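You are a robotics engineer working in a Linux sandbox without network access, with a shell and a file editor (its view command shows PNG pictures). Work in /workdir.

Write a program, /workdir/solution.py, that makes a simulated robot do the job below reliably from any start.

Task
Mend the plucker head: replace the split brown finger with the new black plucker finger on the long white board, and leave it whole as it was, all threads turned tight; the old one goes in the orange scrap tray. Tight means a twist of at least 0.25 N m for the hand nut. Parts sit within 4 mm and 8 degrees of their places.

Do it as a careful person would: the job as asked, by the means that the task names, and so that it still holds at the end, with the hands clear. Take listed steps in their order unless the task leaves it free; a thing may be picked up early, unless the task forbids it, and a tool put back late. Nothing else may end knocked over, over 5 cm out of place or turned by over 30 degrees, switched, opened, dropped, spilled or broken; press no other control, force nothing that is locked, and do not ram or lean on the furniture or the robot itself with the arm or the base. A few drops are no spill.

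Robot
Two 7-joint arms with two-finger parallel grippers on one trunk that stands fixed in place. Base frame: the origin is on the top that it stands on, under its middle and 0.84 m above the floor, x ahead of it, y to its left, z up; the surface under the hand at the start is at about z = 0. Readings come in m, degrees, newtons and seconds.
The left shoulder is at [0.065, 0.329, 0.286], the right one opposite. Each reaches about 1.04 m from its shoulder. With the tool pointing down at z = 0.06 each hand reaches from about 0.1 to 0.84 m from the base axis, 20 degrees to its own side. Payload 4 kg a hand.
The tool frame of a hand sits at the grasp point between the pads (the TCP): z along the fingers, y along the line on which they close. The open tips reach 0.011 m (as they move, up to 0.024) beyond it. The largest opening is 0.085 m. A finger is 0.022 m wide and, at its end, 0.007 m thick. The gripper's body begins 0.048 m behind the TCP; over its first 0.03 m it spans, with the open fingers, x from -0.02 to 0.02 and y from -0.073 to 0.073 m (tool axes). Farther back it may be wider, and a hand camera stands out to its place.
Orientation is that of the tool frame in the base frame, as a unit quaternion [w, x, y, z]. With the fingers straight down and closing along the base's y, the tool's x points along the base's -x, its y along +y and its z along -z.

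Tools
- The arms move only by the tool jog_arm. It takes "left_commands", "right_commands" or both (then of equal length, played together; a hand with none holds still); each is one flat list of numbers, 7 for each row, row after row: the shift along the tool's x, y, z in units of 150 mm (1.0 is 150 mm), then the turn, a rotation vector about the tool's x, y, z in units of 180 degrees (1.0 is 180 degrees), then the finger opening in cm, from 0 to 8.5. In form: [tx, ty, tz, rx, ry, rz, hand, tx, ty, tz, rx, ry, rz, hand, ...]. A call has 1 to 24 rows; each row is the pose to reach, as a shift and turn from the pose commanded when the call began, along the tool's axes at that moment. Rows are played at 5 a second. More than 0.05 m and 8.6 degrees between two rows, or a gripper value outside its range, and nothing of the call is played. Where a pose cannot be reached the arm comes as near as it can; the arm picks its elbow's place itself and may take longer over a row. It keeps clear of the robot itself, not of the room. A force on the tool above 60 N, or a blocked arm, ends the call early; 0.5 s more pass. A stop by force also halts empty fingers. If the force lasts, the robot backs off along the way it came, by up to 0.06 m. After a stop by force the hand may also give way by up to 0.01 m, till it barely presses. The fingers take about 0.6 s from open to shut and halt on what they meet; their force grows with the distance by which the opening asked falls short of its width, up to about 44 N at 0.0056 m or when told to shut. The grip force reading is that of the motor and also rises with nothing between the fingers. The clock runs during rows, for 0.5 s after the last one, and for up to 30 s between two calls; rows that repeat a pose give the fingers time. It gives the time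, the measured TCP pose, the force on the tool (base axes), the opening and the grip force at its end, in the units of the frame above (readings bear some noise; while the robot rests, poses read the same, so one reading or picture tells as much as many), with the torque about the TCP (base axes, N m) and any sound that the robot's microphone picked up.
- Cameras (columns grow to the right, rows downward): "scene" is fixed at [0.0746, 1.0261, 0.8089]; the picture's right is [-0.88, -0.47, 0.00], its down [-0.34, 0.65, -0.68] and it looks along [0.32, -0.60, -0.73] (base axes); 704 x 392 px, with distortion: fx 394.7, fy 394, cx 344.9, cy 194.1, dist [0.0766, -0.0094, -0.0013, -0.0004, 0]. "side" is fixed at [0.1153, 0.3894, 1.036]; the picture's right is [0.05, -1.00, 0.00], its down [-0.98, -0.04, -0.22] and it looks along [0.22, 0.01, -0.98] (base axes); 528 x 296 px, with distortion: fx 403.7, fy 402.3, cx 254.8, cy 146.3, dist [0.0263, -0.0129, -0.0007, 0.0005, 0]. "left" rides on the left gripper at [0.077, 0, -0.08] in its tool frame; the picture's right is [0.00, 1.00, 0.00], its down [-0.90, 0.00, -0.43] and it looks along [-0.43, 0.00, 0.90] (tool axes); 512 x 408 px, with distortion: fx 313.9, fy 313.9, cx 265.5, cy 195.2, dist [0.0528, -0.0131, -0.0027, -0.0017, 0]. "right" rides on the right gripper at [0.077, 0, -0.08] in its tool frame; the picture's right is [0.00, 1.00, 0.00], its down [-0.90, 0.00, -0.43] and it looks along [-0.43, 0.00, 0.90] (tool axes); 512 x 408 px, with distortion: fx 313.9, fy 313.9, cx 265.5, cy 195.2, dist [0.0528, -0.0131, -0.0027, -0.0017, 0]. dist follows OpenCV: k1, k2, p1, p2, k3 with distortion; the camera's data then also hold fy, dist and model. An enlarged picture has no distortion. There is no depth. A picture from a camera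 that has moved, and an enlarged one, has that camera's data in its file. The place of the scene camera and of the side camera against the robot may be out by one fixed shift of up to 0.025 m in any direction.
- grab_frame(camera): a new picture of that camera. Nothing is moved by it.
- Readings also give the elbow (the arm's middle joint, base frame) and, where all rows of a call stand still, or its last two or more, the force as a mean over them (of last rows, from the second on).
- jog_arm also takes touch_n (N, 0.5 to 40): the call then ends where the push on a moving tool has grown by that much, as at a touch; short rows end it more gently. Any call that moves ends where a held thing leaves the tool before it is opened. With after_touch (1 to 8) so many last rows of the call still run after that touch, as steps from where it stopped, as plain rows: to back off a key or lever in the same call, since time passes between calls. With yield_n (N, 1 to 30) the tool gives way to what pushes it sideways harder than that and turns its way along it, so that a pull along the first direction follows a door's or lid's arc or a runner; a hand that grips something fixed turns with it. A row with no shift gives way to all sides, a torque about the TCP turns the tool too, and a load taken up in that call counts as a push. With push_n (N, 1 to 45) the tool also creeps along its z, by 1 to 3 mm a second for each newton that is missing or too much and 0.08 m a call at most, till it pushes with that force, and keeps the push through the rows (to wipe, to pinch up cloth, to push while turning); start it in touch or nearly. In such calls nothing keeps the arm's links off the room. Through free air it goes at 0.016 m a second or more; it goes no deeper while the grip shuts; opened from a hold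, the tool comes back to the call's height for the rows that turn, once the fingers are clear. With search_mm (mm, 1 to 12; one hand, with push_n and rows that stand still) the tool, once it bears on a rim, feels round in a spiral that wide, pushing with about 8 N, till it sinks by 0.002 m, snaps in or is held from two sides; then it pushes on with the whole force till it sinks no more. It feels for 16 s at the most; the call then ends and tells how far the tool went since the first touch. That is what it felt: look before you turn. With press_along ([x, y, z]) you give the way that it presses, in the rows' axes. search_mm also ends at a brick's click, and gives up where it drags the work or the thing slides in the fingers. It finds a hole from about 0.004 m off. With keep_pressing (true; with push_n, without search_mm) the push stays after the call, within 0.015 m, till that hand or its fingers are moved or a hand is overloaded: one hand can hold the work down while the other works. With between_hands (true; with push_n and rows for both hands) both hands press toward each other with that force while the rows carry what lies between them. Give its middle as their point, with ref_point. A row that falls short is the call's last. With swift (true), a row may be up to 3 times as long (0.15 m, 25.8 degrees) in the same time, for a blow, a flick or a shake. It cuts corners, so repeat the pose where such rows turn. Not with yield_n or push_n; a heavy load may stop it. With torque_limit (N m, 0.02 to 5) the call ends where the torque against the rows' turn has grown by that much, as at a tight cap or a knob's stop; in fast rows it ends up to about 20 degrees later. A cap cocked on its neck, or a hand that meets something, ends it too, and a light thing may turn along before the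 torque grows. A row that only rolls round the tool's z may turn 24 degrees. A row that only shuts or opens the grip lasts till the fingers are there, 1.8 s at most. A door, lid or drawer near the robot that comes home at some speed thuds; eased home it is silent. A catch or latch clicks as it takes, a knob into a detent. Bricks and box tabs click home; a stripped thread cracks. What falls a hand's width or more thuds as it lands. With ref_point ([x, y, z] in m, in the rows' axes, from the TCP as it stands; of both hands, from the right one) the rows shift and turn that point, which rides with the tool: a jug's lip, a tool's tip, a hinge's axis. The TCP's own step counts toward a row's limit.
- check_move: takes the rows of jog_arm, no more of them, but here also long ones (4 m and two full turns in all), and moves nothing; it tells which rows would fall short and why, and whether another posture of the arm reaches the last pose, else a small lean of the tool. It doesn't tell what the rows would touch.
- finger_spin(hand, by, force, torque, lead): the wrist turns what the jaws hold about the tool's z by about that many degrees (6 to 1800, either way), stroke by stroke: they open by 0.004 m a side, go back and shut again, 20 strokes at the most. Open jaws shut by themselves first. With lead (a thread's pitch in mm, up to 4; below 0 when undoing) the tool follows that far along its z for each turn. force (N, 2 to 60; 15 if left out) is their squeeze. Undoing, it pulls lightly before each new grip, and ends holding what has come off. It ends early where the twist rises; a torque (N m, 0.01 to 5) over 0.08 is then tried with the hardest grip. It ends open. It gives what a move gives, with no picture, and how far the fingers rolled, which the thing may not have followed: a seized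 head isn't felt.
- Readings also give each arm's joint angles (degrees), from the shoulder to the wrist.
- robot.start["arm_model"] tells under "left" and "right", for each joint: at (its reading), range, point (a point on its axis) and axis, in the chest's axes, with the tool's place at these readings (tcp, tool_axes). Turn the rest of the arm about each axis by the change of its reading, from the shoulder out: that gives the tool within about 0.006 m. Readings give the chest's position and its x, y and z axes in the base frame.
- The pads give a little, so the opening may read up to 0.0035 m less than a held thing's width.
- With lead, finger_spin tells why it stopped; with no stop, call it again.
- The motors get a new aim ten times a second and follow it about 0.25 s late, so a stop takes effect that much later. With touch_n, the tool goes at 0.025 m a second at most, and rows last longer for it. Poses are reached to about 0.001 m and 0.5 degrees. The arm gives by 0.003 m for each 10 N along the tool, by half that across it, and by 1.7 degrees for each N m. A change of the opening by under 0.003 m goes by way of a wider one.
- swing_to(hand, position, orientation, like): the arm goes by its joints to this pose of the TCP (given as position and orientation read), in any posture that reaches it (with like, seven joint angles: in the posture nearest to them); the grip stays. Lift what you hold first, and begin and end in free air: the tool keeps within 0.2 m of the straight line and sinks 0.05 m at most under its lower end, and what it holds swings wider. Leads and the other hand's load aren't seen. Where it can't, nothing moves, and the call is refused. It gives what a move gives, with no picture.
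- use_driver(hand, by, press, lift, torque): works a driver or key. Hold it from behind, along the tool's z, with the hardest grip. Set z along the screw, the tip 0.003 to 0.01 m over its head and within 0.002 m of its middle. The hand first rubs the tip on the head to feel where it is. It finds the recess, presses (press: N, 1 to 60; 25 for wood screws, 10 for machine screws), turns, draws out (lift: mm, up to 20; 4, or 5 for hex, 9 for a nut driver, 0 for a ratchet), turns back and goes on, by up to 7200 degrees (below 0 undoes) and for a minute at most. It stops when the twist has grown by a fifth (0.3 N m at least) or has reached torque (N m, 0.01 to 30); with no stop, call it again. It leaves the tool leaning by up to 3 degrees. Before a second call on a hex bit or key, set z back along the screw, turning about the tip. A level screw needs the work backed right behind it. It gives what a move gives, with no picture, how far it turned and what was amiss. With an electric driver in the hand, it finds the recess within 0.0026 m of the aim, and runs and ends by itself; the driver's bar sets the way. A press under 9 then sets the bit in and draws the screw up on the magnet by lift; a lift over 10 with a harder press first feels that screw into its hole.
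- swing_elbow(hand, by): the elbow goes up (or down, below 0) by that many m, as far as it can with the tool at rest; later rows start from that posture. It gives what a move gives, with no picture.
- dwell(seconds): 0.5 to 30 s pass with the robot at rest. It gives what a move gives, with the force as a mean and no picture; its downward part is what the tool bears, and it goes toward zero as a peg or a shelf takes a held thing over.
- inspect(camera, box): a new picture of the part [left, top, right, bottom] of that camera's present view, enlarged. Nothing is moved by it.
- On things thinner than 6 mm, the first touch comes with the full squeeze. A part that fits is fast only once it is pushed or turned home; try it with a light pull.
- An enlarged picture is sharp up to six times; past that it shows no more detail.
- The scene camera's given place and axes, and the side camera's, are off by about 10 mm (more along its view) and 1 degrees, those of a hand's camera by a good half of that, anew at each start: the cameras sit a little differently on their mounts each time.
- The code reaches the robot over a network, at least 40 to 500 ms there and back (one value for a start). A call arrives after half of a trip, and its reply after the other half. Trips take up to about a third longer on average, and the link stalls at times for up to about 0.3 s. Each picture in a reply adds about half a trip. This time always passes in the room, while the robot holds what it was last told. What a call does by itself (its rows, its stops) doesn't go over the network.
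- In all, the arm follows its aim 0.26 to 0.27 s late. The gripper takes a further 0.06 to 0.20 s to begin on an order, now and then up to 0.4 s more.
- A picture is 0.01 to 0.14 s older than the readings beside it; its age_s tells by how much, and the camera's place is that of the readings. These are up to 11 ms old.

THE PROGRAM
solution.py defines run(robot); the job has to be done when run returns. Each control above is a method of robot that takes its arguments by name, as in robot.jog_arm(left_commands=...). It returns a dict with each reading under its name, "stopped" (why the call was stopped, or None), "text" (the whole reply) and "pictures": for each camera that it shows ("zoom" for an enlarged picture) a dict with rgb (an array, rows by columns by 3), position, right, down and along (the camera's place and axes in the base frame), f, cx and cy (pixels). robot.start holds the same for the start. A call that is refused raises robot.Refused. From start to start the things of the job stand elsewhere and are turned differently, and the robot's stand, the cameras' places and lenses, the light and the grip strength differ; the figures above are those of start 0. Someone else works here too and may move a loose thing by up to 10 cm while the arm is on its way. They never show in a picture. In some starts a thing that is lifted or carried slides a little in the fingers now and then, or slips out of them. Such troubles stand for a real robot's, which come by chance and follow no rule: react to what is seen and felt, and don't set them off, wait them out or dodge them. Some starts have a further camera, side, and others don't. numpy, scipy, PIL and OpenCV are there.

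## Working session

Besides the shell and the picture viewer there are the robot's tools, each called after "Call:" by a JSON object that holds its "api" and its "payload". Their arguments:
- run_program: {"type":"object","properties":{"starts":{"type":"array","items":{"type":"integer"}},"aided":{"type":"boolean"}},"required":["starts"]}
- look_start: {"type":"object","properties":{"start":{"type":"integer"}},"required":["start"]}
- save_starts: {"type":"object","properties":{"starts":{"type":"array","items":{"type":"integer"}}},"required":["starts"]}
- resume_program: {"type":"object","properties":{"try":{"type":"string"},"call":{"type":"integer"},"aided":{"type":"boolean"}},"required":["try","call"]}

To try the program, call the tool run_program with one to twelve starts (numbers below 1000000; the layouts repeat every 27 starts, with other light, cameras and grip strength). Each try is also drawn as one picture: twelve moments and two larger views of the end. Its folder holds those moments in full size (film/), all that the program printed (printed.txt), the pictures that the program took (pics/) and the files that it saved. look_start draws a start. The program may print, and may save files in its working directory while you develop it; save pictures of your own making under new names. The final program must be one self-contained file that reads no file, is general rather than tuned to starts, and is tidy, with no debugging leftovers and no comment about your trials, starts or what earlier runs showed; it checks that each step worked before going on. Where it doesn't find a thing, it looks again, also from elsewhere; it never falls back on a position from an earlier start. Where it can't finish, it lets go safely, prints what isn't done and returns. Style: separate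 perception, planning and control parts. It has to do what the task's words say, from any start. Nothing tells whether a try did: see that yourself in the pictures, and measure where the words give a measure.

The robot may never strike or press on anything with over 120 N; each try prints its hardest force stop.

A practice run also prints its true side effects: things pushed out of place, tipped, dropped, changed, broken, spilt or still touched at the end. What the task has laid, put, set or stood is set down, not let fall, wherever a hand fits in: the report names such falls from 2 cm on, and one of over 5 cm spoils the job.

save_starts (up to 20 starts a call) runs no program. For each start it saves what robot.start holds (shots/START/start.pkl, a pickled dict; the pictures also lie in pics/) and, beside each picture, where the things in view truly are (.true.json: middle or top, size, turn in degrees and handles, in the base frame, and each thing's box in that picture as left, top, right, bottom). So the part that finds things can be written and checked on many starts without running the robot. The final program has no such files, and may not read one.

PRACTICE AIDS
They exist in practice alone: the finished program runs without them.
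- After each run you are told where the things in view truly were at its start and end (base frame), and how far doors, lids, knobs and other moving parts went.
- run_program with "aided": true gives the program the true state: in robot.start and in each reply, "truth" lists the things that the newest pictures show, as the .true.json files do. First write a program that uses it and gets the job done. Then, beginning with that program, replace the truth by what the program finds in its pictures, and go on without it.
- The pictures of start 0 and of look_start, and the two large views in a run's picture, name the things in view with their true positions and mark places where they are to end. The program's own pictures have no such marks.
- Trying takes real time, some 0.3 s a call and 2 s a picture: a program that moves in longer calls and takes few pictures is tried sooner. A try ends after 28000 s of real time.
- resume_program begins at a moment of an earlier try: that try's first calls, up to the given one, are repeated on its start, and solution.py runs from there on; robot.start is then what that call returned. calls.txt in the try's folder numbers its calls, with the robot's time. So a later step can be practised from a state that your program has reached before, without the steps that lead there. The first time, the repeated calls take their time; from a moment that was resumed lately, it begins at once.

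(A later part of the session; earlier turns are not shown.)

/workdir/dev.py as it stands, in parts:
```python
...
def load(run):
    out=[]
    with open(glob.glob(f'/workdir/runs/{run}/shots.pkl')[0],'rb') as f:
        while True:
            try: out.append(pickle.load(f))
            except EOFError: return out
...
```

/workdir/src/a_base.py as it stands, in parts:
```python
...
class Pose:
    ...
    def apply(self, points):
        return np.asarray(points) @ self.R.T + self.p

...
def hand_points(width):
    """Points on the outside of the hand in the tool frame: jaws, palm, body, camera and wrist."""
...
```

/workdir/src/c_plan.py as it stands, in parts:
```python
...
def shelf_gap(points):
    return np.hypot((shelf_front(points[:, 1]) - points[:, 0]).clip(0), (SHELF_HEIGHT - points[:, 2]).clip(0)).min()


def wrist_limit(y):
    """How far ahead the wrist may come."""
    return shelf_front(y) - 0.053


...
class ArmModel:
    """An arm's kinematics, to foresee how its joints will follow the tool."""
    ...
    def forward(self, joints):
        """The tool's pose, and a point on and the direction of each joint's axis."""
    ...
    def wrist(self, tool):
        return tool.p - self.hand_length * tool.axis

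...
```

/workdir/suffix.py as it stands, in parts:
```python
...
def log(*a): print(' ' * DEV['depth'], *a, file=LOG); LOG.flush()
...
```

```bash
cd /workdir; a=$(grep -n "move_part split" runs/019_start76/log.txt | head -1 | cut -d: -f1); b=$(grep -n "move_part new" runs/019_start76/log.txt | head -1 | cut -d: -f1); sed -n "${a},${b}p" runs/019_start76/log.txt | cut -c1-230 | grep -v LOOK | head -150
```

```text
 > move_part split finger in its place
  = grasping  split finger [<[383.1 705.6  53.6] t0.0>0 s-131>] 180 -> [311.6 356.4  95.2  -1.3   9.9   7.6] (1.1s)
  > grasp split finger [311.6 356.4  95.2  -1.3   9.9   7.6]
   #117 jog_arm 1  t 402.1 [363.5 396.4 225.   -0.2  -8.1  -1.1] w 0.0282 F [0.4, -0.4, -0.2] J [ -8   1   7 123  -3  48  18] 
   #118 jog_arm 4  t 403.6 [311.2 355.1 141.7  -1.5  10.1   7.9] w 0.0282 F [0.1, -0.5, -0.2] J [ -2  15   5 126  -2  49   1] 
   #119 jog_arm 1  t 404.6 [311.1 355.9 142.5  -1.1   9.7   7.3] w 0.0282 F [-0.2, 0.5, 0.6] J [ -2  15   5 126  -2  49   1] 
   #120 jog_arm 1  t 405.4 [312.4 357.2 141.6  -1.3   9.9   7.6] w 0.0282 F [-0.5, 0.2, -0.2] J [ -3  15   5 126  -2  49   1] 
   #121 jog_arm 1  t 406.3 [311.3 356.5 141.5  -1.3   9.9   7.5] w 0.0282 F [0.5, 0.1, 0.2] J [ -2  15   5 126  -2  49   1] 
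   #123 jog_arm 12 {'touch_n': 3} t 409.7 [310.8 357.1  94.7  -1.4  10.    7.6] w 0.0282 F [-0.8, 0.1, -0.8] J [ -3  22   4 130  -3  38   2] 
   #124 jog_arm 1  t 410.6 [311.7 355.9  96.1  -1.3   9.9   7.5] w 0.0282 F [0.0, 0.6, -1.0] J [ -3  22   4 130  -3  39   2] 
   #125 jog_arm 1  t 411.5 [311.1 356.9  94.5  -1.3   9.9   7.5] w 0.0282 F [1.0, 0.6, 0.2] J [ -3  22   4 130  -3  38   2] 
   #126 jog_arm 1  t 412.4 [311.7 355.7  95.6  -1.3   9.9   7.5] w 0.0282 F [0.5, 0.8, -0.8] J [ -3  22   4 130  -3  39   2] 
   #127 jog_arm 1  t 413.5 [311.7 355.7  95.7  -1.3   9.9   7.5] w 0.0148 F [0.9, 0.2, 0.4] J [ -3  22   4 130  -3  39   2] 
  > lift 0.0140
   #128 jog_arm 4 {'touch_n': 10} t 415.0 [311.5 355.6 110.5  -1.3   9.9   7.6] w 0.0148 F [0.5, 0.0, 0.3] J [ -3  19   4 129  -2  42   1] 
   #129 jog_arm 1  t 415.9 [311.3 355.6 144.2  -1.2   9.8   7.5] w 0.0148 F [-0.2, 0.0, -0.5] J [ -2  15   5 126  -2  49   1] 
   = check_grip split finger <[ 1.2  0.  31.4] t170.0>180 s-150> v34 -> <[ 0.7  0.1 33.1] t170.0>180 s-150> (0.1s)
     TRUE [([0.307, 0.355, 0.112], 1, -90.0)] was <[307.1 355.1 113.1] t0.2>-131 s158> now <[306.4 354.9 111.5] t0.2>-131 s158>
  > set_down [<[383.1 705.6  53.6] t0.0>0 s-131>]
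   > bring [<[383.1 705.6  53.6] t0.0>0 s-131>]
    > get_ready 
     #131 jog_arm 3  t 417.9 [258.7 355.5 221.   -1.3   9.9   7.6] w 0.0148 F [0.1, 0.6, -0.4] J [ -3  -1   5 126   0  65   0] 
     #132 swing_to   t 421.0 [234.1 582.9 262.8  18.2 -12.3  55.5] w 0.0148 F [-0.2, -0.5, -0.5] J [-54 -12   2 130   1  40  -1] 
    #133 jog_arm 13  t 424.3 [380.3 709.4 159.5  -6.7  -7.8 138.9] w 0.0148 F [0.3, 0.0, -0.5] J [-50  34  10  89 -18  60 -71] 
    = check_grip split finger <[ 0.7  0.1 33.1] t170.0>180 s-150> v35 -> <[ 0.5 -0.  33.6] t170.0>180 s-150> (0.2s)
      TRUE [([0.384, 0.706, 0.128], 1, 41.0)] was <[384.3 706.1 126.8] t0.3>143 s-71> now <[384.5 705.8 126.4] t0.3>143 s-71>
    #135 jog_arm 1  t 425.7 [378.2 709.4 161.2  -6.2  -7.6 138.9] w 0.0148 F [0.2, -0.4, 0.3] J [-50  34  10  89 -18  60 -71] 
    #136 jog_arm 1  t 426.6 [378.9 708.9 159.4  -7.   -7.4 138.9] w 0.0148 F [0.5, 0.2, 0.2] J [-50  34  10  89 -18  61 -71] 
   #137 jog_arm 24 {'touch_n': 3} t 431.5 [379.7 708.3  85.   -7.   -7.4 138.9] w 0.0148 F [-0.9, -0.4, 0.5] J [-51  40   8  93 -20  50 -68] stopped in row 21 (left hand): the force on the tool changed by as much as was asked; the
   > release
    #138 jog_arm 1  t 432.6 [379.6 708.3  85.   -7.   -7.4 138.9] w 0.0258 F [-0.5, 0.8, 0.3] J [-51  40   8  93 -20  50 -68] 
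    #139 jog_arm 2  t 433.7 [379.8 707.4 128.8  -6.8  -7.4 138.7] w 0.0255 F [1.1, 0.0, 0.6] J [-50  36  10  91 -19  56 -70] 
 > take_stock
  > look_over_bench
   > get_ready
    #140 jog_arm 1  t 434.6 [380.  708.7 140.8  -6.8  -7.5 138.9] w 0.0258 F [0.5, 0.4, 0.7] J [-50  36  10  90 -19  58 -70] 
    #141 jog_arm 3  t 436.6 [348.8 708.7 218.4  -7.   -7.4 138.9] w 0.0258 F [0.7, -0.3, 1.2] J [-51  28  12  87 -17  69 -70] 
    #142 swing_to   t 439.2 [409.8 541.5 251.9  -0.8  -9.6  83.7] w 0.0258 F [-1.1, 0.2, 0.2] J [-31  12   6 105  -9  57 -42] stopped (left hand): the force on the tool passed its limit at 60 N (the readings are from
    #143 jog_arm 13  t 442.7 [365.7 328.1 264.   -0.  -22.   -0.2] w 0.0258 F [-0.2, -0.3, 0.5] J [-15 -12 -12 130  -6  41   7] 
   #144 jog_arm 1  t 445.0 [366.4 328.6 264.9  -0.  -21.7  -0.1] w 0.0852 F [0.7, 0.4, 0.2] J [-15 -12 -12 129  -5  41   7] 
   #145 jog_arm 6  t 446.9 [321.3 138.  260.3  -5.4 -23.6 -13.2] w 0.0852 F [-0.6, 0.0, -0.4] J [-13 -12 -51 127   2  39 -27] 
   #147 jog_arm 6  t 449.1 [317.8 334.8 259.1  -0.7 -24.   -0.6] w 0.0852 F [-1.3, -0.4, 0.4] J [ -8 -21  -2 137  -6  40  10] 
   #149 jog_arm 6  t 451.3 [320.4 527.8 261.3   5.5 -23.3  12.8] w 0.0852 F [-0.2, 0.0, 0.3] J [-11 -10  35 128 -11  40  40] 
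   #151 jog_arm 6  t 453.8 [321.7 731.3 261.5   8.6 -22.2  21.1] w 0.0852 F [-0.9, 0.0, 0.1] J [-30  19  50 105 -42  56  78] 
  = find_tray [v36, v37, v38 ..4] 0.0146 -> tray [363.8 701.2] 15 (0.1s)
  > check_head
   > get_ready
    #153 swing_to   t 459.0 [365.9 329.1 262.7   0.  -22.3   0.1] w 0.0852 F [0.2, 0.8, 0.2] J [  0 -12   0 130   0  40   0] 
   #154 jog_arm 3  t 460.4 [360.5 268.5 223.3  -0.1  -7.9  -1.1] w 0.0852 F [0.9, 0.3, -0.7] J [  5   1  -8 123   2  48 -13] 
   #156 jog_arm 4  t 462.4 [359.7 395.9 223.3  -0.3  -7.9  -1.1] w 0.0852 F [0.5, -0.3, 0.2] J [-10   1   6 124  -3  48  18] 
   = find_hub [v40, v41] <[370.2 329.9  14.6] t0.0>0 s158> False -> <[370.4 329.9  14.6] t0.0>0 s158> (0.3s)
     TRUE [([0.37, 0.33, 0.061], 0, -90.0)]
   = odd_sockets [v40, v41] <[370.4 329.9  14.6] t0.0>0 s158> False -> [0] (0.0s)
  > locate split finger [v36, v37, v38 ..4]
   #158 jog_arm 8  t 465.4 [370.1 659.9 169.2   5.9  -5.   48.8] w 0.0852 F [0.0, 0.5, -0.6] J [-30  24  23 106 -13  45  10] 
   #160 jog_arm 3  t 467.0 [330.6 727.7 170.3   6.2  -5.5  48.6] w 0.0852 F [-0.3, 0.3, 0.3] J [-42  27  22 101 -16  47  22] 
   = find_part split finger [v42, v43] <[383.7 704.6  51.9] t0.4>73 s-71> 0.6200 -> [<[382.5 704.7  53.5] t0.0>0 s71>] (0.2s)
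     TRUE [([0.383, 0.705, 0.053], 0, 41.0)] match [np.float64(0.87)]
 > locate split finger
  #162 jog_arm 3  t 468.7 [369.4 657.9 172.1   6.1  -5.1  49.2] w 0.0852 F [-0.1, -0.1, 0.1] J [-30  23  23 106 -13  44  10] 
  #164 jog_arm 3  t 470.4 [328.4 728.8 168.4   5.7  -5.2  48.6] w 0.0852 F [0.5, 0.2, 0.1] J [-42  27  21 101 -16  47  22] 
  = find_part split finger [v44, v45] <[382.5 704.7  53.5] t0.0>0 s71> 0.6200 -> [<[382.3 704.3  53.8] t0.0>0 s2>] (0.3s)
    TRUE [([0.383, 0.705, 0.053], 0, 41.0)] match [np.float64(0.86)]
 > move_part split finger in its place
  = grasping  split finger [<[363.8 701.2  53.6] t0.0>0 s-130>] 180 -> [379.1 707.3  84.4  -6.9  -7.3 136.7] (0.4s)
  > grasp split finger [379.1 707.3  84.4  -6.9  -7.3 136.7]
   #166 jog_arm 1  t 472.6 [328.6 728.5 168.9   5.9  -5.3  48.6] w 0.0279 F [0.8, -0.7, 0.6] J [-42  27  22 101 -15  47  22] 
   #167 jog_arm 13  t 475.9 [380.4 707.1 132.   -7.1  -7.4 136.9] w 0.0279 F [-0.5, 0.6, 0.1] J [-34  40  37  92 -37  64 -53] 
   #168 jog_arm 1  t 476.8 [379.9 707.1 131.9  -6.7  -7.2 136.7] w 0.0279 F [0.7, -0.7, -0.4] J [-33  40  37  92 -37  63 -53] 
   #169 jog_arm 1  t 477.7 [378.8 707.9 132.2  -6.7  -7.2 136.8] w 0.0279 F [0.3, 0.4, 0.9] J [-33  40  37  92 -37  63 -53] 
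   #171 jog_arm 12 {'touch_n': 3} t 481.1 [379.5 707.6  84.5  -6.8  -7.1 136.8] w 0.0279 F [0.0, 0.4, -1.0] J [-35  44  35  94 -40  58 -50] 
   #172 jog_arm 1  t 482.2 [379.5 707.5  84.5  -6.8  -7.1 136.8] w 0.0157 F [-0.3, 0.2, -0.4] J [-35  44  35  94 -40  58 -50] 
  > lift 0.0080
   #173 jog_arm 2 {'touch_n': 10} t 483.3 [379.7 706.8  92.8  -6.7  -7.2 136.8] w 0.0157 F [-0.4, -0.3, -0.1] J [-34  43  35  94 -39  58 -50] 
   #174 jog_arm 2  t 484.4 [379.4 706.4 157.8  -6.8  -7.1 136.7] w 0.0157 F [-0.3, -1.0, -0.8] J [-33  38  38  90 -35  66 -55] 
   = check_grip split finger <[ 1.1  0.  31. ] t170.2>-180 s135> v47 -> <[ 0.8  0.  33. ] t170.2>-180 s135> (0.1s)
     TRUE [([0.382, 0.704, 0.127], 0, 41.0)] was <[382.4 703.5 127.1] t0.0>-112 s2> now <[382.9 703.1 125.1] t0.0>-112 s2>
  > set_down [<[363.8 701.2  53.6] t0.0>0 s-130>]
   > bring [<[363.8 701.2  53.6] t0.0>0 s-130>]
    #176 jog_arm 4  t 486.3 [362.1 706.5 160.8  -9.1  -3.6 110.5] w 0.0157 F [-0.8, 0.4, -1.4] J [-37  38  32  87 -28  70 -33] 
    = check_grip split finger <[ 0.8  0.  33. ] t170.2>-180 s135> v48 -> <[ 0.6  0.  33.3] t170.2>-180 s135> (0.1s)
      TRUE [([0.364, 0.702, 0.129], 0, 15.0)] was <[363.9 702.1 128.1] t0.3>-156 s-25> now <[364.  701.8 127.9] t0.3>-156 s-25>
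   #178 jog_arm 24 {'touch_n': 3} t 491.5 [361.6 706.7  84.4  -9.2  -3.6 110.6] w 0.0157 F [-0.2, -0.2, 0.9] J [-39  44  30  92 -32  60 -29] stopped in row 21 (left hand): the force on the tool changed by as much as was asked; the
   > release
    #179 jog_arm 1  t 492.6 [361.6 706.7  84.3  -9.2  -3.6 110.6] w 0.0269 F [-0.4, -0.2, 0.0] J [-39  44  30  92 -32  60 -29] 
    #180 jog_arm 2  t 493.7 [361.1 707.4 130.7  -9.1  -3.6 110.6] w 0.0269 F [-0.7, 0.2, 0.2] J [-38  40  31  89 -30  66 -32] 
 > take_stock
  > look_over_bench
   > get_ready
    #181 jog_arm 1  t 494.6 [361.8 707.8 139.9  -9.1  -3.6 110.6] w 0.0269 F [0.1, 0.3, -0.6] J [-38  39  32  88 -29  67 -32] 
    #182 jog_arm 3  t 496.1 [329.4 707.2 219.2  -9.1  -3.6 110.8] w 0.0269 F [-0.4, 0.3, -0.4] J [-39  32  34  86 -24  76 -33] 
    #183 swing_to   t 498.9 [365.8 328.4 263.4   0.1 -22.    0. ] w 0.0269 F [0.6, 0.1, -0.1] J [ -1 -12  -1 130   0  40   0] 
   #184 jog_arm 1  t 500.2 [366.4 329.  262.8   0.1 -22.   -0. ] w 0.0848 F [0.2, 0.1, 0.0] J [ -1 -12  -1 130   0  40   0] 
   #185 jog_arm 6  t 502.1 [319.5 136.7 260.   -5.4 -23.5 -13.6] w 0.0848 F [0.2, -0.1, 0.1] J [  5  -9 -38 127  10  39 -37] 
   #187 jog_arm 6  t 504.4 [318.2 333.4 260.9  -0.8 -23.6  -0.7] w 0.0848 F [-0.8, -0.1, 0.0] J [  4 -21   5 136   1  41   1] 
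   #189 jog_arm 6  t 506.6 [319.8 529.2 259.7   5.4 -23.3  13.1] w 0.0848 F [0.0, 0.6, -0.1] J [  4 -13  47 129  -4  39  33] 
   #191 jog_arm 6  t 509.1 [321.7 729.2 259.6   8.8 -22.5  21.2] w 0.0848 F [0.2, 0.5, 0.5] J [-20  23  66 106 -50  61  85] 
  = find_tray [v49, v50, v51 ..4] 0.0146 -> tray [389.1 708.4] 16 (0.0s)
  > check_head
   > get_ready
    #193 swing_to   t 514.7 [366.1 328.9 262.7  -0.3 -22.   -0.1] w 0.0848 F [0.3, 0.0, -0.5] J [  0 -12   0 130  -1  40   1] 
   #194 jog_arm 3  t 516.0 [360.6 271.2 224.3   0.4  -7.9  -0.8] w 0.0848 F [0.2, -0.7, -0.7] J [  4   1  -9 123   3  48 -14] 
   #196 jog_arm 4  t 517.8 [363.7 395.2 222.8  -0.4  -8.3  -0.9] w 0.0848 F [0.6, 0.1, -0.2] J [-10   1   4 123  -4  48  18] 
   = find_hub [v53, v54] <[370.4 329.9  14.6] t0.0>0 s158> False -> <[370.1 330.1  14.6] t0.0>0 s158> (0.5s)
     TRUE [([0.37, 0.33, 0.061], 0, -90.0)]
   = odd_sockets [v53, v54] <[370.1 330.1  14.6] t0.0>0 s158> False -> [0] (0.1s)
  > locate split finger [v49, v50, v51 ..4]
   #198 jog_arm 8  t 520.8 [366.  656.5 170.5   6.   -5.   50.4] w 0.0848 F [0.0, -0.5, 0.1] J [-30  23  22 107 -12  44   8] 
   #200 jog_arm 3  t 522.4 [309.4 723.2 167.3   6.2  -5.1  50.3] w 0.0848 F [-1.4, -0.5, 0.3] J [-43  25  21 104 -15  45  22] 
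   = find_part split finger [v55, v56] <[363.5 701.9  51.5] t0.2>-176 s-24> 0.6200 -> [<[362.8 702.4  52.5] t0.0>0 s-176>] (0.2s)
     TRUE [([0.363, 0.703, 0.053], 0, 15.0)] match [np.float64(0.88)]
 > locate split finger
  #202 jog_arm 3  t 524.3 [371.5 656.9 170.1   6.4  -5.   50.3] w 0.0848 F [0.3, 0.5, 0.2] J [-30  23  22 107 -12  44   7] 
  #204 jog_arm 3  t 526.1 [306.1 724.5 167.1   6.2  -5.1  50.2] w 0.0848 F [-0.6, 0.0, 0.5] J [-44  25  21 104 -15  45  22] 
  = find_part split finger [v57, v58] <[362.8 702.4  52.5] t0.0>0 s-176> 0.6200 -> [<[362.9 702.8  53.1] t0.0>0 s1>] (0.2s)
    TRUE [([0.363, 0.703, 0.053], 0, 15.0)] match [np.float64(0.87)]
 > move_part split finger in its place
  = grasping  split finger [<[389.1 708.4  53.6] t0.0>0 s-131>] 180 -> [360.7 706.5  83.7  -8.6  -5.2 121.1] (0.7s)
  > grasp split finger [360.7 706.5  83.7  -8.6  -5.2 121.1]
   #206 jog_arm 1  t 528.5 [306.3 724.7 167.6   6.2  -5.1  50.3] w 0.0281 F [0.2, 0.3, 0.3] J [-44  25  21 104 -15  45  22] 
   #207 jog_arm 11  t 531.4 [362.7 705.9 130.5  -9.1  -5.1 121.2] w 0.0281 F [-0.9, -0.4, 0.3] J [-37  40  34  90 -32  65 -40] 
   #208 jog_arm 1  t 532.3 [360.9 706.  130.6  -8.3  -5.3 121.1] w 0.0281 F [-1.0, -0.7, -0.1] J [-37  39  34  91 -32  64 -39] 
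   #210 jog_arm 12 {'touch_n': 3} t 535.6 [361.4 706.   83.9  -8.4  -5.3 121. ] w 0.0281 F [0.3, 0.5, -0.5] J [-38  43  32  94 -35  58 -36] 
   #211 jog_arm 1  t 536.5 [360.8 707.3  84.4  -8.3  -5.3 121.1] w 0.0281 F [0.3, 0.4, 0.1] J [-38  43  32  94 -35  58 -36] 
   #212 jog_arm 1  t 537.4 [360.3 705.6  84.   -8.6  -4.9 121.1] w 0.0281 F [0.2, 0.7, -0.3] J [-38  44  32  94 -35  59 -37] 
   #213 jog_arm 1  t 538.3 [361.3 706.3  82.9  -8.7  -4.9 121.1] w 0.0281 F [0.2, -0.2, -0.4] J [-38  44  32  93 -35  59 -37] 
   #214 jog_arm 1  t 539.8 [360.6 707.3  83.   -8.6  -4.9 121.1] w 0.015 F [0.8, 0.8, -0.5] J [-38  44  32  93 -35  59 -37] 
  > lift 0.0080
   #215 jog_arm 2 {'touch_n': 10} t 540.9 [360.7 706.9  90.7  -8.6  -4.9 121.1] w 0.015 F [0.8, -0.6, 0.5] J [-38  43  32  93 -35  60 -37] 
   #216 jog_arm 2  t 542.1 [359.5 707.9 157.7  -8.7  -5.4 121.1] w 0.015 F [0.4, -0.3, -0.8] J [-37  37  34  89 -31  68 -41] 
   = check_grip split finger <[ 0.1  0.  30.4] t170.1>-179 s120> v60 -> <[-0.4  0.2 31.7] t170.1>-179 s120> (0.1s)
     TRUE [([0.362, 0.704, 0.128], 0, 15.0)] was <[362.3 703.4 127.8] t0.5>164 s1> now <[362.8 702.9 126.5] t0.5>164 s1>
  > set_down [<[389.1 708.4  53.6] t0.0>0 s-131>]
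   > bring [<[389.1 708.4  53.6] t0.0>0 s-131>]
    #218 jog_arm 5  t 544.2 [384.6 710.  160.   -4.7  -8.4 153.4] w 0.015 F [-0.4, -0.3, 0.2] J [-29  38  43  92 -38  66 -69] 
    = check_grip split finger <[-0.4  0.2 31.7] t170.1>-179 s120> v61 -> <[-0.5  0.3 31.9] t170.1>-179 s120> (0.1s)
      TRUE [([0.389, 0.708, 0.13], 0, 47.0)] was <[389.7 707.4 128.8] t0.3>17 s33> now <[389.9 707.4 128.6] t0.3>17 s33>
    #220 jog_arm 1  t 545.5 [384.3 711.2 160.3  -4.4  -9.  153.5] w 0.015 F [-0.5, -0.6, -0.4] J [-30  38  43  92 -39  65 -69] 
   #221 jog_arm 24 {'touch_n': 3} t 550.5 [383.9 710.1  82.8  -4.4  -9.  153.5] w 0.015 F [-0.2, -0.1, 0.8] J [-32  44  38  97 -45  55 -62] stopped in row 22 (left hand): the force on the tool changed by as much as was asked; the 
   > release
    #222 jog_arm 1  t 551.8 [383.9 710.   82.7  -4.3  -8.9 153.5] w 0.0259 F [-0.1, 0.3, -0.5] J [-32  44  38  97 -45  55 -62] 
    #223 jog_arm 2  t 552.9 [384.1 710.8 129.5  -4.3  -8.9 153.5] w 0.0259 F [-0.2, -0.5, 0.6] J [-30  40  41  94 -41  61 -66] 
 > take_stock
  > look_over_bench
   > get_ready
    #224 jog_arm 1  t 553.9 [383.5 710.4 140.4  -4.4  -9.  153.5] w 0.0259 F [0.5, -0.2, 0.3] J [-30  39  42  94 -40  62 -67] 
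    #225 jog_arm 3  t 555.2 [358.1 709.5 221.4  -4.2  -9.  153.5] w 0.0259 F [0.3, 0.7, 0.0] J [-30  31  45  90 -34  72 -71] 
    #226 swing_to   t 559.6 [366.  328.6 262.7   0.  -21.8   0.2] w 0.0259 F [0.1, -0.4, -0.5] J [  1 -12   0 130   0  40   0] 
   #227 jog_arm 1  t 561.1 [366.  328.7 262.6  -0.1 -21.8   0.2] w 0.0851 F [-0.6, -1.1, -0.1] J [  1 -12   0 130   0  40   0] 
   #228 jog_arm 6  t 563.8 [320.7 137.8 260.7  -5.5 -23.5 -13.9] w 0.0851 F [-0.3, -0.6, -0.2] J [  7  -9 -36 127  11  39 -37] 
```

View /workdir/runs/019_start76/film.png

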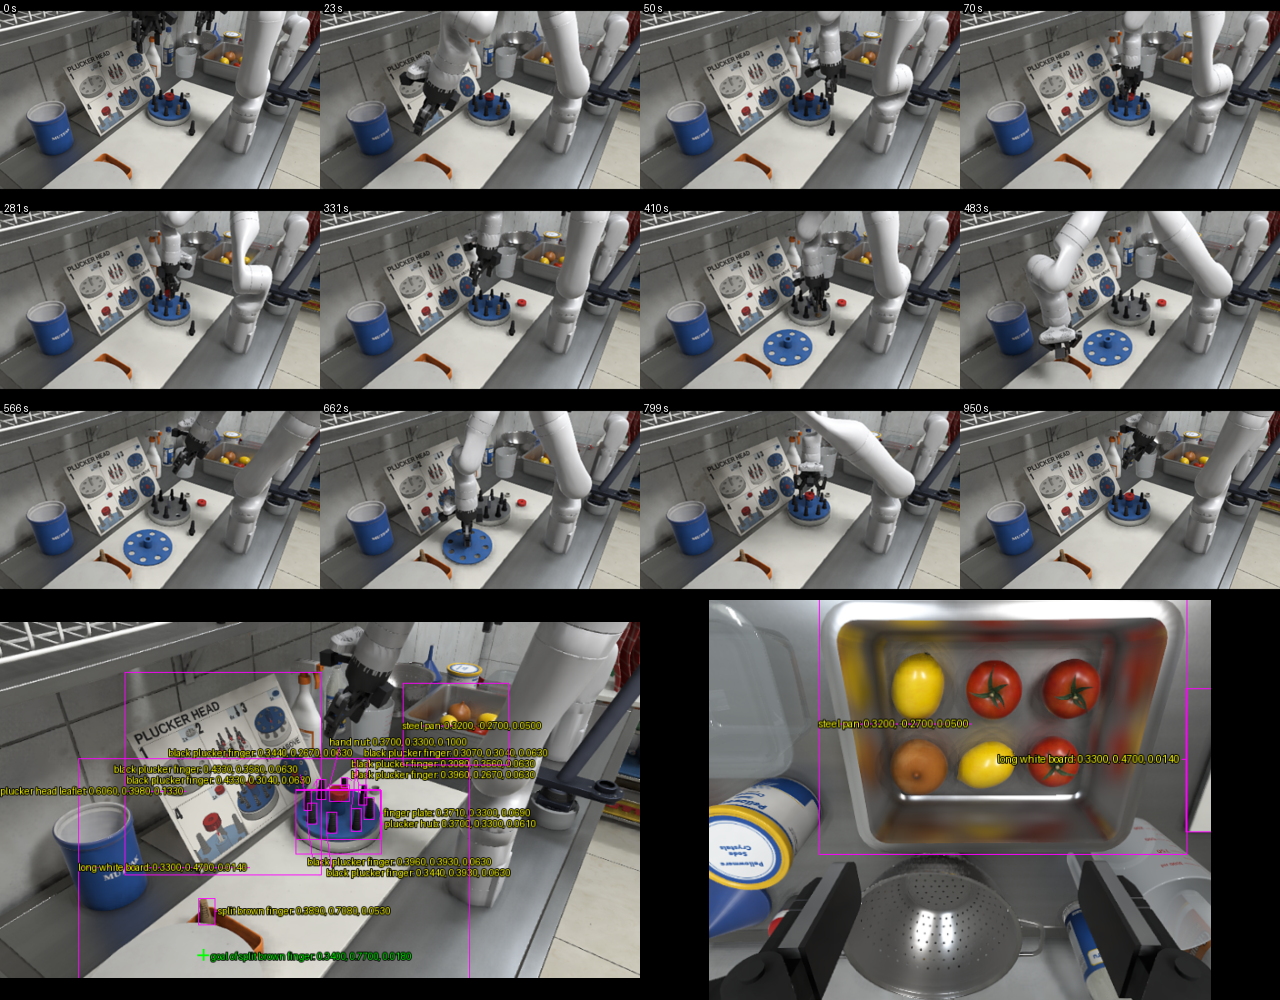

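```bash
cd /workdir && cat > tmp/sw.py <<'E'
exec(open('dev.py').read())
import re
np.set_printoptions(precision=0)
m=ArmModel(pickle.load(open('shots/0/start.pkl','rb')),'left')
def gaps(j):
    tool,p,_=m.forward(j); w=m.wrist(tool)
    return np.array([w[0]-wrist_limit(w[1]),shelf_gap(np.linspace(p[3],w,4)[:2]),shelf_gap(np.linspace(w,tool.p,7)[:4]),shelf_gap(tool.apply(hand_points(.085))),tool.p[2],tool.p[0]])*1000
print('hit',gaps(np.array([-31,12,6,105,-9,57,-42.])))
seen=[]
for run in sorted(glob.glob(f'runs/{sys.argv[1]}')):
    prev=None
    for l in open(run+'/log.txt'):
        x=re.search(r'#(\d+) (\w+) .* J \[(.*?)\]',l)
        if not x: continue
        j=np.array(x[3].split(),float)
        if x[2]=='swing_to':
            G=np.array([gaps(q) for q in np.linspace(prev,j,15)])
            if G[:,0].max()>-5 or G[:,1].min()<80 or G[:,2].min()<50: print(run,x[1],prev,j,G[:,0].max().round(),G[:,1:5].min(0),G[:,5].max().round())
        prev=j
E
python3 tmp/sw.py '019*'; grep -h RESULT tmp/fk/*.txt | sort -k2 -n | cut -c1-200
```

```text
hit [ 14. 203.  23.   0. 249. 407.]
runs/019_start65 94 [-38.  31.  25. 103. -25.  94.  -8.] [ -2. -12.  -1. 130.  -1.  40.   1.] 2.0 [141.  51.  10. 216.] 366.0
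runs/019_start72 93 [-38.  32.  26. 102. -25.  94.  -8.] [ -3. -12.  -2. 130.  -1.  40.   1.] 3.0 [137.  50.   8. 214.] 366.0
runs/019_start76 142 [-51.  28.  12.  87. -17.  69. -70.] [-31.  12.   6. 105.  -9.  57. -42.] 14.0 [169.  23.   0. 222.] 407.0
runs/019_start76 183 [-39.  32.  34.  86. -24.  76. -33.] [ -1. -12.  -1. 130.   0.  40.   0.] 10.0 [141.  30.   0. 214.] 399.0
runs/019_start76 226 [-30.  31.  45.  90. -34.  72. -71.] [  1. -12.   0. 130.   0.  40.   0.] 4.0 [131.  29.   0. 223.] 408.0
RESULT 1 17 {'ok': False, 't': 594, 'calls': 205, 'pics': 105, 'warn': []} 121
RESULT 2 26 {'ok': True, 't': 754, 'calls': 206, 'pics': 94, 'warn': []} 37
RESULT 3 26 {'ok': False, 't': 596, 'calls': 194, 'pics': 114, 'warn': ['grasp off by -0.0035']} 71
RESULT 4 22 {'ok': True, 't': 743, 'calls': 204, 'pics': 95, 'warn': []} 38
RESULT 5 22 {'ok': False, 't': 431, 'calls': 125, 'pics': 68, 'warn': []} 473
RESULT 6 14 {'ok': True, 't': 916, 'calls': 283, 'pics': 130, 'warn': []} 154
RESULT 7 18 {'ok': False, 't': 2048, 'calls': 959, 'pics': 441, 'warn': []} 353
RESULT 8 22 {'ok': True, 't': 996, 'calls': 335, 'pics': 156, 'warn': []} 128
RESULT 9 14 {'ok': True, 't': 715, 'calls': 184, 'pics': 78, 'warn': []} 33
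RESULT 10 25 {'ok': False, 't': 783, 'calls': 312, 'pics': 141, 'warn': []} 114
RESULT 11 3 {'ok': True, 't': 842, 'calls': 251, 'pics': 116, 'warn': []} 59
RESULT 12 20 {'ok': False, 't': 424, 'calls': 119, 'pics': 62, 'warn': []} 328
RESULT 13 11 {'ok': False, 't': 549, 'calls': 191, 'pics': 84, 'warn': []} 48
RESULT 14 3 {'ok': True, 't': 1126, 'calls': 392, 'pics': 183, 'warn': []} 121
RESULT 15 11 {'ok': False, 't': 1182, 'calls': 459, 'pics': 281, 'warn': []} 562
RESULT 16 19 {'ok': False, 't': 441, 'calls': 137, 'pics': 60, 'warn': []} 34
RESULT 17 25 {'ok': True, 't': 785, 'calls': 223, 'pics': 101, 'warn': []} 76
RESULT 18 11 {'ok': False, 't': 783, 'calls': 323, 'pics': 156, 'warn': []} 127
RESULT 19 19 {'ok': True, 't': 888, 'calls': 273, 'pics': 125, 'warn': []} 86
RESULT 20 11 {'ok': True, 't': 943, 'calls': 300, 'pics': 138, 'warn': []} 109
RESULT 21 7 {'ok': True, 't': 1209, 'calls': 444, 'pics': 209, 'warn': []} 119
RESULT 22 25 {'ok': False, 't': 437, 'calls': 134, 'pics': 58, 'warn': []} 27
RESULT 23 0 {'ok': True, 't': 1083, 'calls': 377, 'pics': 176, 'warn': []} 100
RESULT 24 9 {'ok': True, 't': 753, 'calls': 205, 'pics': 94, 'warn': []} 36
RESULT 25 17 {'ok': False, 't': 443, 'calls': 136, 'pics': 60, 'warn': []} 23
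RESULT 26 26 {'ok': False, 't': 439, 'calls': 136, 'pics': 60, 'warn': []} 26
RESULT 27 0 {'ok': False, 't': 438, 'calls': 134, 'pics': 58, 'warn': []} 26
RESULT 28 20 {'ok': True, 't': 1003, 'calls': 337, 'pics': 158, 'warn': []} 88
RESULT 29 18 {'ok': False, 't': 204, 'calls': 97, 'pics': 57, 'warn': []} 95
RESULT 30 1 {'ok': False, 't': 439, 'calls': 136, 'pics': 60, 'warn': []} 24
RESULT 31 19 {'ok': True, 't': 804, 'calls': 231, 'pics': 106, 'warn': []} 42
RESULT 32 11 {'ok': False, 't': 204, 'calls': 97, 'pics': 57, 'warn': []} 79
RESULT 33 11 {'ok': True, 't': 1004, 'calls': 339, 'pics': 159, 'warn': []} 110
RESULT 34 0 {'ok': True, 't': 786, 'calls': 223, 'pics': 102, 'warn': []} 51
RESULT 35 1 {'ok': False, 't': 798, 'calls': 316, 'pics': 145, 'warn': []} 94
RESULT 36 9 {'ok': True, 't': 957, 'calls': 308, 'pics': 145, 'warn': []} 85
RESULT 37 3 {'ok': True, 't': 1061, 'calls': 360, 'pics': 170, 'warn': []} 87
RESULT 38 5 {'ok': True, 't': 1000, 'calls': 327, 'pics': 148, 'warn': []} 100
RESULT 39 18 {'ok': False, 't': 698, 'calls': 306, 'pics': 235, 'warn': ['hit hand-new finger']} 99
RESULT 40 19 {'ok': True, 't': 1109, 'calls': 386, 'pics': 180, 'warn': []} 92
```

```bash
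cd /workdir && a=$(grep -n "move_part hand nut in" runs/019_start66/log.txt | head -1 | cut -d: -f1); sed -n "${a},\$p" runs/019_start66/log.txt | cut -c1-260 | grep -v LOOK | head -110 | tail -92; grep -n -B12 -A25 SETBACK runs/019_start66/log.txt | head -60 | cut -c1-240
```

```text
  > set_down [<[300.  120.   30.2] t0.0>0 s157>, <[250.  120.   30.2] t0.0>0 s157>, <[340.   90.   30.2] t0.0>0 s157> ..6]
   > bring [<[300.  120.   30.2] t0.0>0 s157>, <[250.  120.   30.2] t0.0>0 s157>, <[340.   90.   30.2] t0.0>0 s157> ..6]
    #249 jog_arm 3  t 675.5 [300.8 120.1  80.1   3.1   4.  -38.2] w 0.0409 F [-0.3, 0.1, -1.4] J [ 33  28 -10 123   7  35 -10] 
    = check_grip hand nut <[0.8 0.8 9.2] t175.1>178 s-30> v71 -> <[0.9 0.9 9.2] t175.1>178 s-30> (0.0s)
      TRUE [([0.301, 0.12, 0.065], 1, -114.0)] was <[300.3 119.5  70.9] t0.2>-68 s-8> now <[300.2 119.3  70.8] t0.2>-68 s-8>
   #251 jog_arm 17 {'touch_n': 3} t 679.5 [301.1 120.   39.7   3.    4.1 -38.1] w 0.0409 F [0.7, -0.5, -0.2] J [ 34  33  -8 125   9  27 -11] stopped in row 12 (left hand): the force on the tool changed by as much as was asked; the 
   > release
    #252 jog_arm 1  t 680.7 [301.1 120.   39.7   3.    4.1 -38.1] w 0.0522 F [0.1, 0.2, -0.5] J [ 34  33  -8 125   9  27 -11] 
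    #253 jog_arm 2  t 682.0 [301.  120.2  77.1   2.9   4.  -38.1] w 0.0522 F [-0.5, -0.4, 0.5] J [ 33  28 -10 123   7  34 -10] 
 > take_stock
  > look_over_bench
   > get_ready
    #254 jog_arm 2  t 683.1 [301.2 120.2 141.5   2.9   3.8 -38.1] w 0.0522 F [0.0, 0.3, -0.5] J [ 31  20 -12 119   5  47  -8] 
    #255 jog_arm 3  t 684.5 [288.3 120.1 220.    2.9   3.8 -38.1] w 0.0522 F [0.5, 0.6, -0.6] J [ 31  11 -13 113   2  62  -7] 
    #256 swing_to   t 686.9 [365.8 328.9 262.4  -0.  -22.   -0.2] w 0.0522 F [0.0, 0.0, 0.2] J [  0 -12   0 130   0  40   0] 
   #257 jog_arm 1  t 688.2 [365.9 328.9 262.4   0.1 -22.   -0.2] w 0.0853 F [0.4, 0.8, 0.6] J [  0 -12   0 130   0  40   0] 
   #258 jog_arm 6  t 690.3 [322.4 140.1 265.9  -5.6 -23.4 -13. ] w 0.0853 F [0.1, -0.4, 0.4] J [  7 -10 -35 127   9  40 -35] 
   #260 jog_arm 6  t 692.9 [319.3 338.7 265.3  -0.6 -24.   -0.5] w 0.0853 F [-0.1, -0.1, -0.1] J [  5 -22   6 136   2  42   1] 
   #262 jog_arm 6  t 695.5 [318.4 533.1 266.1   5.6 -23.3  12.6] w 0.0853 F [0.3, 0.4, 0.5] J [  5 -14  47 128  -3  40  32] 
   #264 jog_arm 6  t 699.0 [319.5 733.1 267.    8.8 -22.7  21.2] w 0.0853 F [0.3, -0.2, 0.0] J [-20  23  67 104 -49  63  84] 
  = find_tray [v72, v73, v74 ..4] 0.0157 -> tray [342.5 771.2] 66 (0.1s)
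  > check_head
   > get_ready
    #266 swing_to   t 705.6 [366.2 328.6 262.8  -0.1 -21.8   0. ] w 0.0853 F [-0.4, 0.2, 0.5] J [  0 -12   0 130   0  40   0] 
   #267 jog_arm 2  t 706.8 [359.6 274.  230.2   0.1  -8.4  -0.8] w 0.0853 F [0.1, 0.3, -0.5] J [  3   0  -9 123   2  49 -13] 
   #269 jog_arm 4  t 708.9 [363.  398.2 228.   -0.3  -7.9  -0.8] w 0.0853 F [-0.5, 0.4, 0.4] J [-10   1   5 122  -3  49  18] 
   = find_hub [v76, v77] <[369.9 330.1  15.7] t0.0>0 s157> True -> <[370.7 330.   15.7] t0.0>0 s157> (0.3s)
     TRUE [([0.37, 0.33, 0.061], 0, -90.0)]
   = odd_sockets [v76, v77] <[370.7 330.   15.7] t0.0>0 s157> True -> [] (0.0s)
   = find_part finger plate [v76, v77] <[370.7 330.   70.7] t0.0>0 s157> 0.6200 -> [<[370.8 330.3  71.6] t0.0>0 s158>] (0.6s)
     TRUE [([0.37, 0.33, 0.069], 0, -92.0)] match [np.float64(0.96)]
  > locate hand nut [v72, v73, v74 ..4]
   #271 jog_arm 10  t 713.5 [255.5  94.1 157.8  -5.3  -5.8 -41.8] w 0.0853 F [-0.1, 0.7, -0.3] J [ 28  10 -27 130  11  34 -21] 
   #273 jog_arm 4  t 715.6 [328.5 173.4 156.7  -5.3  -5.8 -41.7] w 0.0853 F [-0.6, -0.3, -0.6] J [  8  10 -23 130   4  33   8] 
   = find_part hand nut [v78, v79] <[300.5 119.2  30.4] t0.1>-37 s-8> 0.6200 -> [<[300.  120.1  30.2] t0.0>0 s-37>] (0.1s)
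     TRUE [([0.301, 0.12, 0.025], 0, -114.0)] match [np.float64(0.96)]
 > locate hand nut
  #275 jog_arm 4  t 717.8 [256.   94.9 158.5  -5.2  -6.1 -41.8] w 0.0853 F [0.7, -0.3, -0.2] J [ 28  10 -27 130  11  34 -21] 
  #277 jog_arm 4  t 719.9 [325.5 175.7 155.4  -5.3  -5.9 -41.4] w 0.0853 F [0.5, 0.6, -1.2] J [  8  10 -23 131   4  33   8] 
  = find_part hand nut [v80, v81] <[300.  120.1  30.2] t0.0>0 s-37> 0.6200 -> [<[300.5 120.1  31.1] t0.0>0 s-4>] (0.1s)
    TRUE [([0.301, 0.12, 0.025], 0, -114.0)] match [np.float64(0.96)]
 > move_part hand nut in its place
  = grasping  hand nut [<[370.7 330.  105.2] t0.0>0 s157>] 0 -> [300.5 120.1  41.1   0.   -0.  -48.7] (0.4s)
  > grasp hand nut [300.5 120.1  41.1   0.   -0.  -48.7]
   #279 jog_arm 1  t 722.1 [325.3 175.6 155.3  -5.3  -6.  -41.4] w 0.0524 F [0.9, 0.6, 0.1] J [  8  10 -23 131   4  33   8] 
   #280 jog_arm 3  t 723.5 [300.5 119.6  76.7   0.2  -0.2 -48.6] w 0.0524 F [0.0, -0.3, -0.3] J [ 28  26 -18 128  17  28 -10] 
   #282 jog_arm 9 {'touch_n': 3} t 726.6 [301.1 119.9  40.9  -0.   -0.1 -48.7] w 0.0524 F [0.9, -0.4, 0.5] J [ 31  32 -13 130  20  20 -13] 
   #283 jog_arm 1  t 728.6 [301.3 119.9  41.2  -0.   -0.1 -48.7] w 0.041 F [0.1, -0.2, -0.3] J [ 31  32 -13 130  20  20 -13] 
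  > lift 0.0080
   #284 jog_arm 2 {'touch_n': 10} t 729.8 [301.1 119.5  49.   -0.   -0.1 -48.7] w 0.041 F [0.0, -0.7, -1.1] J [ 30  31 -14 129  20  22 -12] 
   #285 jog_arm 1  t 730.8 [301.3 120.1  81.7  -0.1  -0.2 -48.7] w 0.041 F [-0.1, 0.4, -0.4] J [ 27  26 -18 128  16  29  -9] 
   = check_grip hand nut <[-0.7  0.  10.1] t179.9>-24 s-45> v83 -> <[-0.6  0.7 10.4] t179.9>-24 s-45> (0.1s)
     TRUE [([0.301, 0.12, 0.066], 1, -114.0)] was <[300.9 120.6  71.6] t0.1>156 s-4> now <[300.4 120.1  71.3] t0.1>156 s-4>
  > insert 0.0090
   > bring [<[370.7 330.  105.2] t0.0>0 s157>]
    #287 jog_arm 3  t 732.9 [301.  119.9 168.4  -0.1  -0.2 -48.7] w 0.041 F [-0.1, 0.9, -0.5] J [ 21  14 -24 121   8  46  -1] 
    #288 jog_arm 7  t 735.1 [371.5 330.6 168.5  -0.2   0.   -8.3] w 0.041 F [0.1, -1.0, -1.0] J [ -6  12  -6 122   2  46   7] 
    = check_grip hand nut <[-0.6  0.7 10.4] t179.9>-24 s-45> v84 -> <[-0.5  0.8 10.3] t179.9>-24 s-45> (0.0s)
      TRUE [([0.371, 0.331, 0.153], 1, -74.0)] was <[370.8 330.  158.1] t0.3>64 s37> now <[370.9 329.9 158.2] t0.3>64 s37>
   #290 jog_arm 8 {'touch_n': 4} t 738.2 [372.  330.8 138.5  -0.1   0.   -8.5] w 0.041 F [0.7, -0.3, -0.2] J [ -5  16  -6 125   2  39   6] 
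   #291 jog_arm 6 {'touch_n': 4} t 740.1 [370.7 330.  125.1  -0.2   0.   -8.5] w 0.041 F [-1.2, 0.2, 0.6] J [ -5  18  -6 126   3  36   6] stopped in row 5 (left hand): the force on the tool changed by as much as was asked; the c
  > start_thread
   #292 jog_arm 13 {'push_n': 5, 'torque_limit': 0.3} t 743.5 [370.2 329.5 124.7   0.    0.3 -97.9] w 0.041 F [-3.8, -0.9, 3.9] J [-23  20 -29 126  16  38  81] 
   #293 jog_arm 13 {'push_n': 5, 'torque_limit': 0.3} t 746.9 [ 369.6  330.2  124.4    0.3    0.3 -188.1] w 0.0409 F [-4.5, -2.6, 3.3] J [-41  28 -54 125  33  43 153] 
   #294 jog_arm 4 {'touch_n': 7} t 748.6 [ 369.6  330.2  124.4    0.3    0.3 -188.1] w 0.0409 F [-2.6, -1.4, -0.1] J [-41  28 -54 125  33  43 152] stopped in row 4 (left hand): the force on the tool changed by as much as was asked; the c
  > tighten
   #295 finger_spin  {'by': 1800, 'torque': 0.45} t 810.9 [ 370.1  330.2  121.5    0.6   -0.3 -237.8] w 0.0614 F [0.6, -1.2, 0.0] J [-52  47 -82 126  56  62 176] 
   #296 finger_spin  {'by': 1800, 'torque': 0.45} t 873.5 [ 370.2  329.6  119.6    0.2   -0.2 -267.4] w 0.0596 F [0.0, -0.1, -0.3] J [ -39   92 -123  126   71  118  176] 
   #297 finger_spin  {'by': 1800, 'torque': 0.45} t 950.0 [ 370.6  330.5  117.8   -0.5   -0.2 -187.6] w 0.062 F [-0.1, 0.3, 0.0] J [-53  54 -87 126  60  67 121] the twist at the wrist rose to the torque asked for
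  #298 jog_arm 1  t 951.1 [ 370.9  330.3  149.5   -0.5   -0.3 -187.6] w 0.062 F [0.2, -0.7, -0.7] J [-55  51 -92 123  55  71 125] 
 > take_stock
  > look_over_bench
   > get_ready
    #299 jog_arm 3  t 952.5 [ 310.7  330.2  220.1   -0.6   -0.4 -187.5] w 0.062 F [-0.3, -0.8, -0.5] J [ -67   44 -110  124   42   77  127] 
    #300 swing_to   t 959.9 [365.8 328.7 262.6  -0.  -21.9  -0.2] w 0.062 F [1.0, 0.3, -0.4] J [  0 -12   0 130   0  40   0] 
   #301 jog_arm 1  t 961.3 [365.8 328.7 262.5   0.3 -21.9   0.2] w 0.0853 F [0.3, 0.2, -0.8] J [  0 -12   0 130   0  40  -1] 
   #302 jog_arm 6  t 963.5 [320.6 141.3 265.2  -6.  -23.5 -13.7] w 0.0853 F [-0.7, 0.4, -0.4] J [  6 -10 -35 127   8  40 -33] 
   #304 jog_arm 6  t 966.0 [318.6 337.1 265.8  -0.2 -23.9  -0.2] w 0.0853 F [0.0, 0.1, -0.1] J [  4 -22   5 136   2  42   0] 
   #306 jog_arm 6  t 968.9 [317.6 533.9 266.5   5.5 -23.5  12.8] w 0.0853 F [0.4, 0.0, 0.0] J [  5 -14  48 128  -3  40  32] 
   #308 jog_arm 6  t 972.5 [321.4 732.8 265.6   8.5 -22.1  20.8] w 0.0853 F [0.7, 0.3, 0.6] J [-20  23  66 104 -49  63  84] 
  = find_tray [v85, v86, v87 ..4] 0.0157 -> tray [341.2 771.3] 63 (0.1s)
  > check_head
   > get_ready
    #310 swing_to   t 979.0 [366.2 328.9 262.7   0.  -21.9   0.1] w 0.0853 F [-0.2, -0.3, 0.1] J [  0 -12   0 130   0  40   0] 
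   #311 jog_arm 2  t 980.2 [360.1 271.5 230.6   0.   -7.8  -1. ] w 0.0853 F [0.3, -0.1, -0.3] J [  4   0  -8 122   2  50 -13] 
   #313 jog_arm 4  t 982.6 [364.  399.9 228.3  -0.2  -8.4  -1.1] w 0.0853 F [-0.2, 0.5, 0.4] J [-10   1   6 123  -3  49  19] 
   = find_hub [v89, v90] <[370.7 330.   15.7] t0.0>0 s157> True -> <[370.3 330.2  15.7] t0.0>0 s157> (0.2s)
     TRUE [([0.37, 0.33, 0.061], 0, -90.0)]
   = odd_sockets [v89, v90] <[370.3 330.2  15.7] t0.0>0 s157> True -> [] (0.0s)
   = find_part finger plate [v89, v90] <[370.3 330.2  70.7] t0.0>0 s157> 0.6200 -> [<[370.5 330.3  70.9] t0.0>0 s156>] (0.5s)
     TRUE [([0.37, 0.33, 0.069], 0, -92.0)] match [np.float64(0.98)]
   = find_part hand nut [v89, v90] <[370.3 330.2 105.2] t0.0>0 s157> 0.6200 -> [<[369.9 330.2 105.6] t0.0>0 s-2>] (0.0s)
62-   #43 jog_arm 1  t 305.4 [369.8 329.1 131.3   0.1  -0.2 241. ] w 0.0402 F [-0.2, 0.8, -0.1] J [  57   55  100  128  -56   76 -171] 
63-   #44 jog_arm 5 {'touch_n': 7} t 307.2 [370.  329.4 137.4   0.1  -0.2 241. ] w 0.0402 F [-1.1, -0.7, -0.2] J [  57   55  101  128  -56   77 -171] 
64-  > lift 0.0180
65-   #45 jog_arm 5 {'touch_n': 10} t 309.0 [370.8 329.9 155.5   0.1  -0.2 241. ] w 0.0402 F [-0.3, 0.0, -0.8] J [  58   56  106  126  -54   82 -171] 
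66-   #46 jog_arm 1  t 310.0 [370.4 330.2 168.9   0.2  -0.3 240.9] w 0.0402 F [0.3, 1.0, -1.0] J [  58   58  110  124  -53   86 -170] 
67-   #47 LOOK 12
68-   = check_grip hand nut <[ 0.2  0.  10.2] t179.9>-94 s-165> v12 -> <[ 0.1  0.6 10.5] t179.9>-94 s-165> (0.1s)
69-     TRUE [([0.371, 0.33, 0.152], 1, 167.0)] was <[370.3 330.  158.7] t0.3>-131 s46> now <[369.9 330.5 158.4] t0.3>-131 s46>
70-  > set_down [<[280.  190.   30.2] t0.0>0 s157>, <[290.  150.   30.2] t0.0>0 s157>, <[250.  160.   30.2] t0.0>0 s157> ..8]
71-   > bring [<[280.  190.   30.2] t0.0>0 s157>, <[290.  150.   30.2] t0.0>0 s157>, <[250.  160.   30.2] t0.0>0 s157> ..8]
72-    #48 jog_arm 24  t 316.6 [316.1 244.8 168.5   0.1  -0.1  73.7] w 0.0402 F [0.9, 0.4, -0.7] J [ 86  21  86 131 -27  51 -56] 
73-    #49 jog_arm 16  t 321.4 [279.8 191.4 168.4   0.2  -0.1 -37.4] w 0.0 F [-0.4, -0.2, -0.2] J [ 82   7  56 132  -8  45  17] stopped in row 16 (left hand): the held thing left the tool; the commanded pose is now the
74:    SETBACK the hand nut slipped out of the jaws
75:   SETBACK the hand nut slipped out of the jaws
76:  SETBACK the hand nut slipped out of the jaws
77- > recover
78-  #50 jog_arm 1  t 322.6 [279.8 191.5 168.4   0.2  -0.1 -37.4] w 0.0108 F [-0.3, 0.3, 0.0] J [ 82   7  56 132  -8  45  17] 
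79-  > get_ready
80-   #51 jog_arm 2  t 323.8 [279.2 191.6 220.5   0.2  -0.2 -37.4] w 0.0108 F [-0.4, -0.3, -0.2] J [ 87  -2  54 126   3  56   3] 
81-   #52 swing_to   t 328.7 [366.2 329.1 262.8  -0.  -21.8  -0.2] w 0.0108 F [-0.1, -0.2, 0.6] J [  0 -12   0 130   0  40   0] 
82- > take_stock
83-  > look_over_bench
84-   > get_ready
85-   #53 jog_arm 1  t 330.3 [365.7 328.4 262.8  -0.  -21.8  -0.2] w 0.0848 F [-0.1, 0.1, 0.2] J [  0 -12   0 130   0  40   0] 
86-   #54 jog_arm 6  t 332.6 [321.9 141.3 265.8  -5.7 -23.6 -13.3] w 0.0848 F [-0.7, 0.1, -0.3] J [  7 -10 -35 127   9  40 -34] 
87-   #55 LOOK 13
88-   #56 jog_arm 6  t 335.2 [317.8 337.3 265.9  -0.3 -24.   -0.5] w 0.0848 F [-0.1, 0.8, 0.4] J [  5 -22   6 136   2  42   0] 
89-   #57 LOOK 14
90-   #58 jog_arm 6  t 337.8 [319.1 532.6 264.9   5.7 -23.5  12.9] w 0.0848 F [0.3, -0.6, 0.5] J [  5 -14  47 128  -3  40  32] 
91-   #59 LOOK 15
92-   #60 jog_arm 6  t 341.4 [319.4 734.2 266.7   8.5 -22.5  20.9] w 0.0848 F [0.6, -0.5, 0.6] J [-21  23  66 104 -49  63  84] 
93-   #61 LOOK 16
94-  = find_tray [v13, v14, v15 ..4] 0.0157 -> tray [341.3 769.7] 64 (0.1s)
95-  > check_head
96-   > get_ready
97-    #62 swing_to   t 348.0 [366.3 329.2 263.   -0.2 -22.1   0. ] w 0.0848 F [0.1, -0.3, -0.2] J [ -1 -12   0 130  -1  40   1] 
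98-   #63 jog_arm 3  t 349.4 [359.1 271.9 230.4   0.4  -8.   -0.9] w 0.0848 F [0.4, 0.6, -0.2] J [  3   0 -10 123   3  50 -14] 
99-   #64 LOOK 17
100-   #65 jog_arm 4  t 351.7 [363.3 398.9 228.1  -0.5  -7.8  -0.9] w 0.0848 F [-0.7, 0.0, 0.7] J [-11   1   5 122  -4  50  19] 
101-   #66 LOOK 18
```

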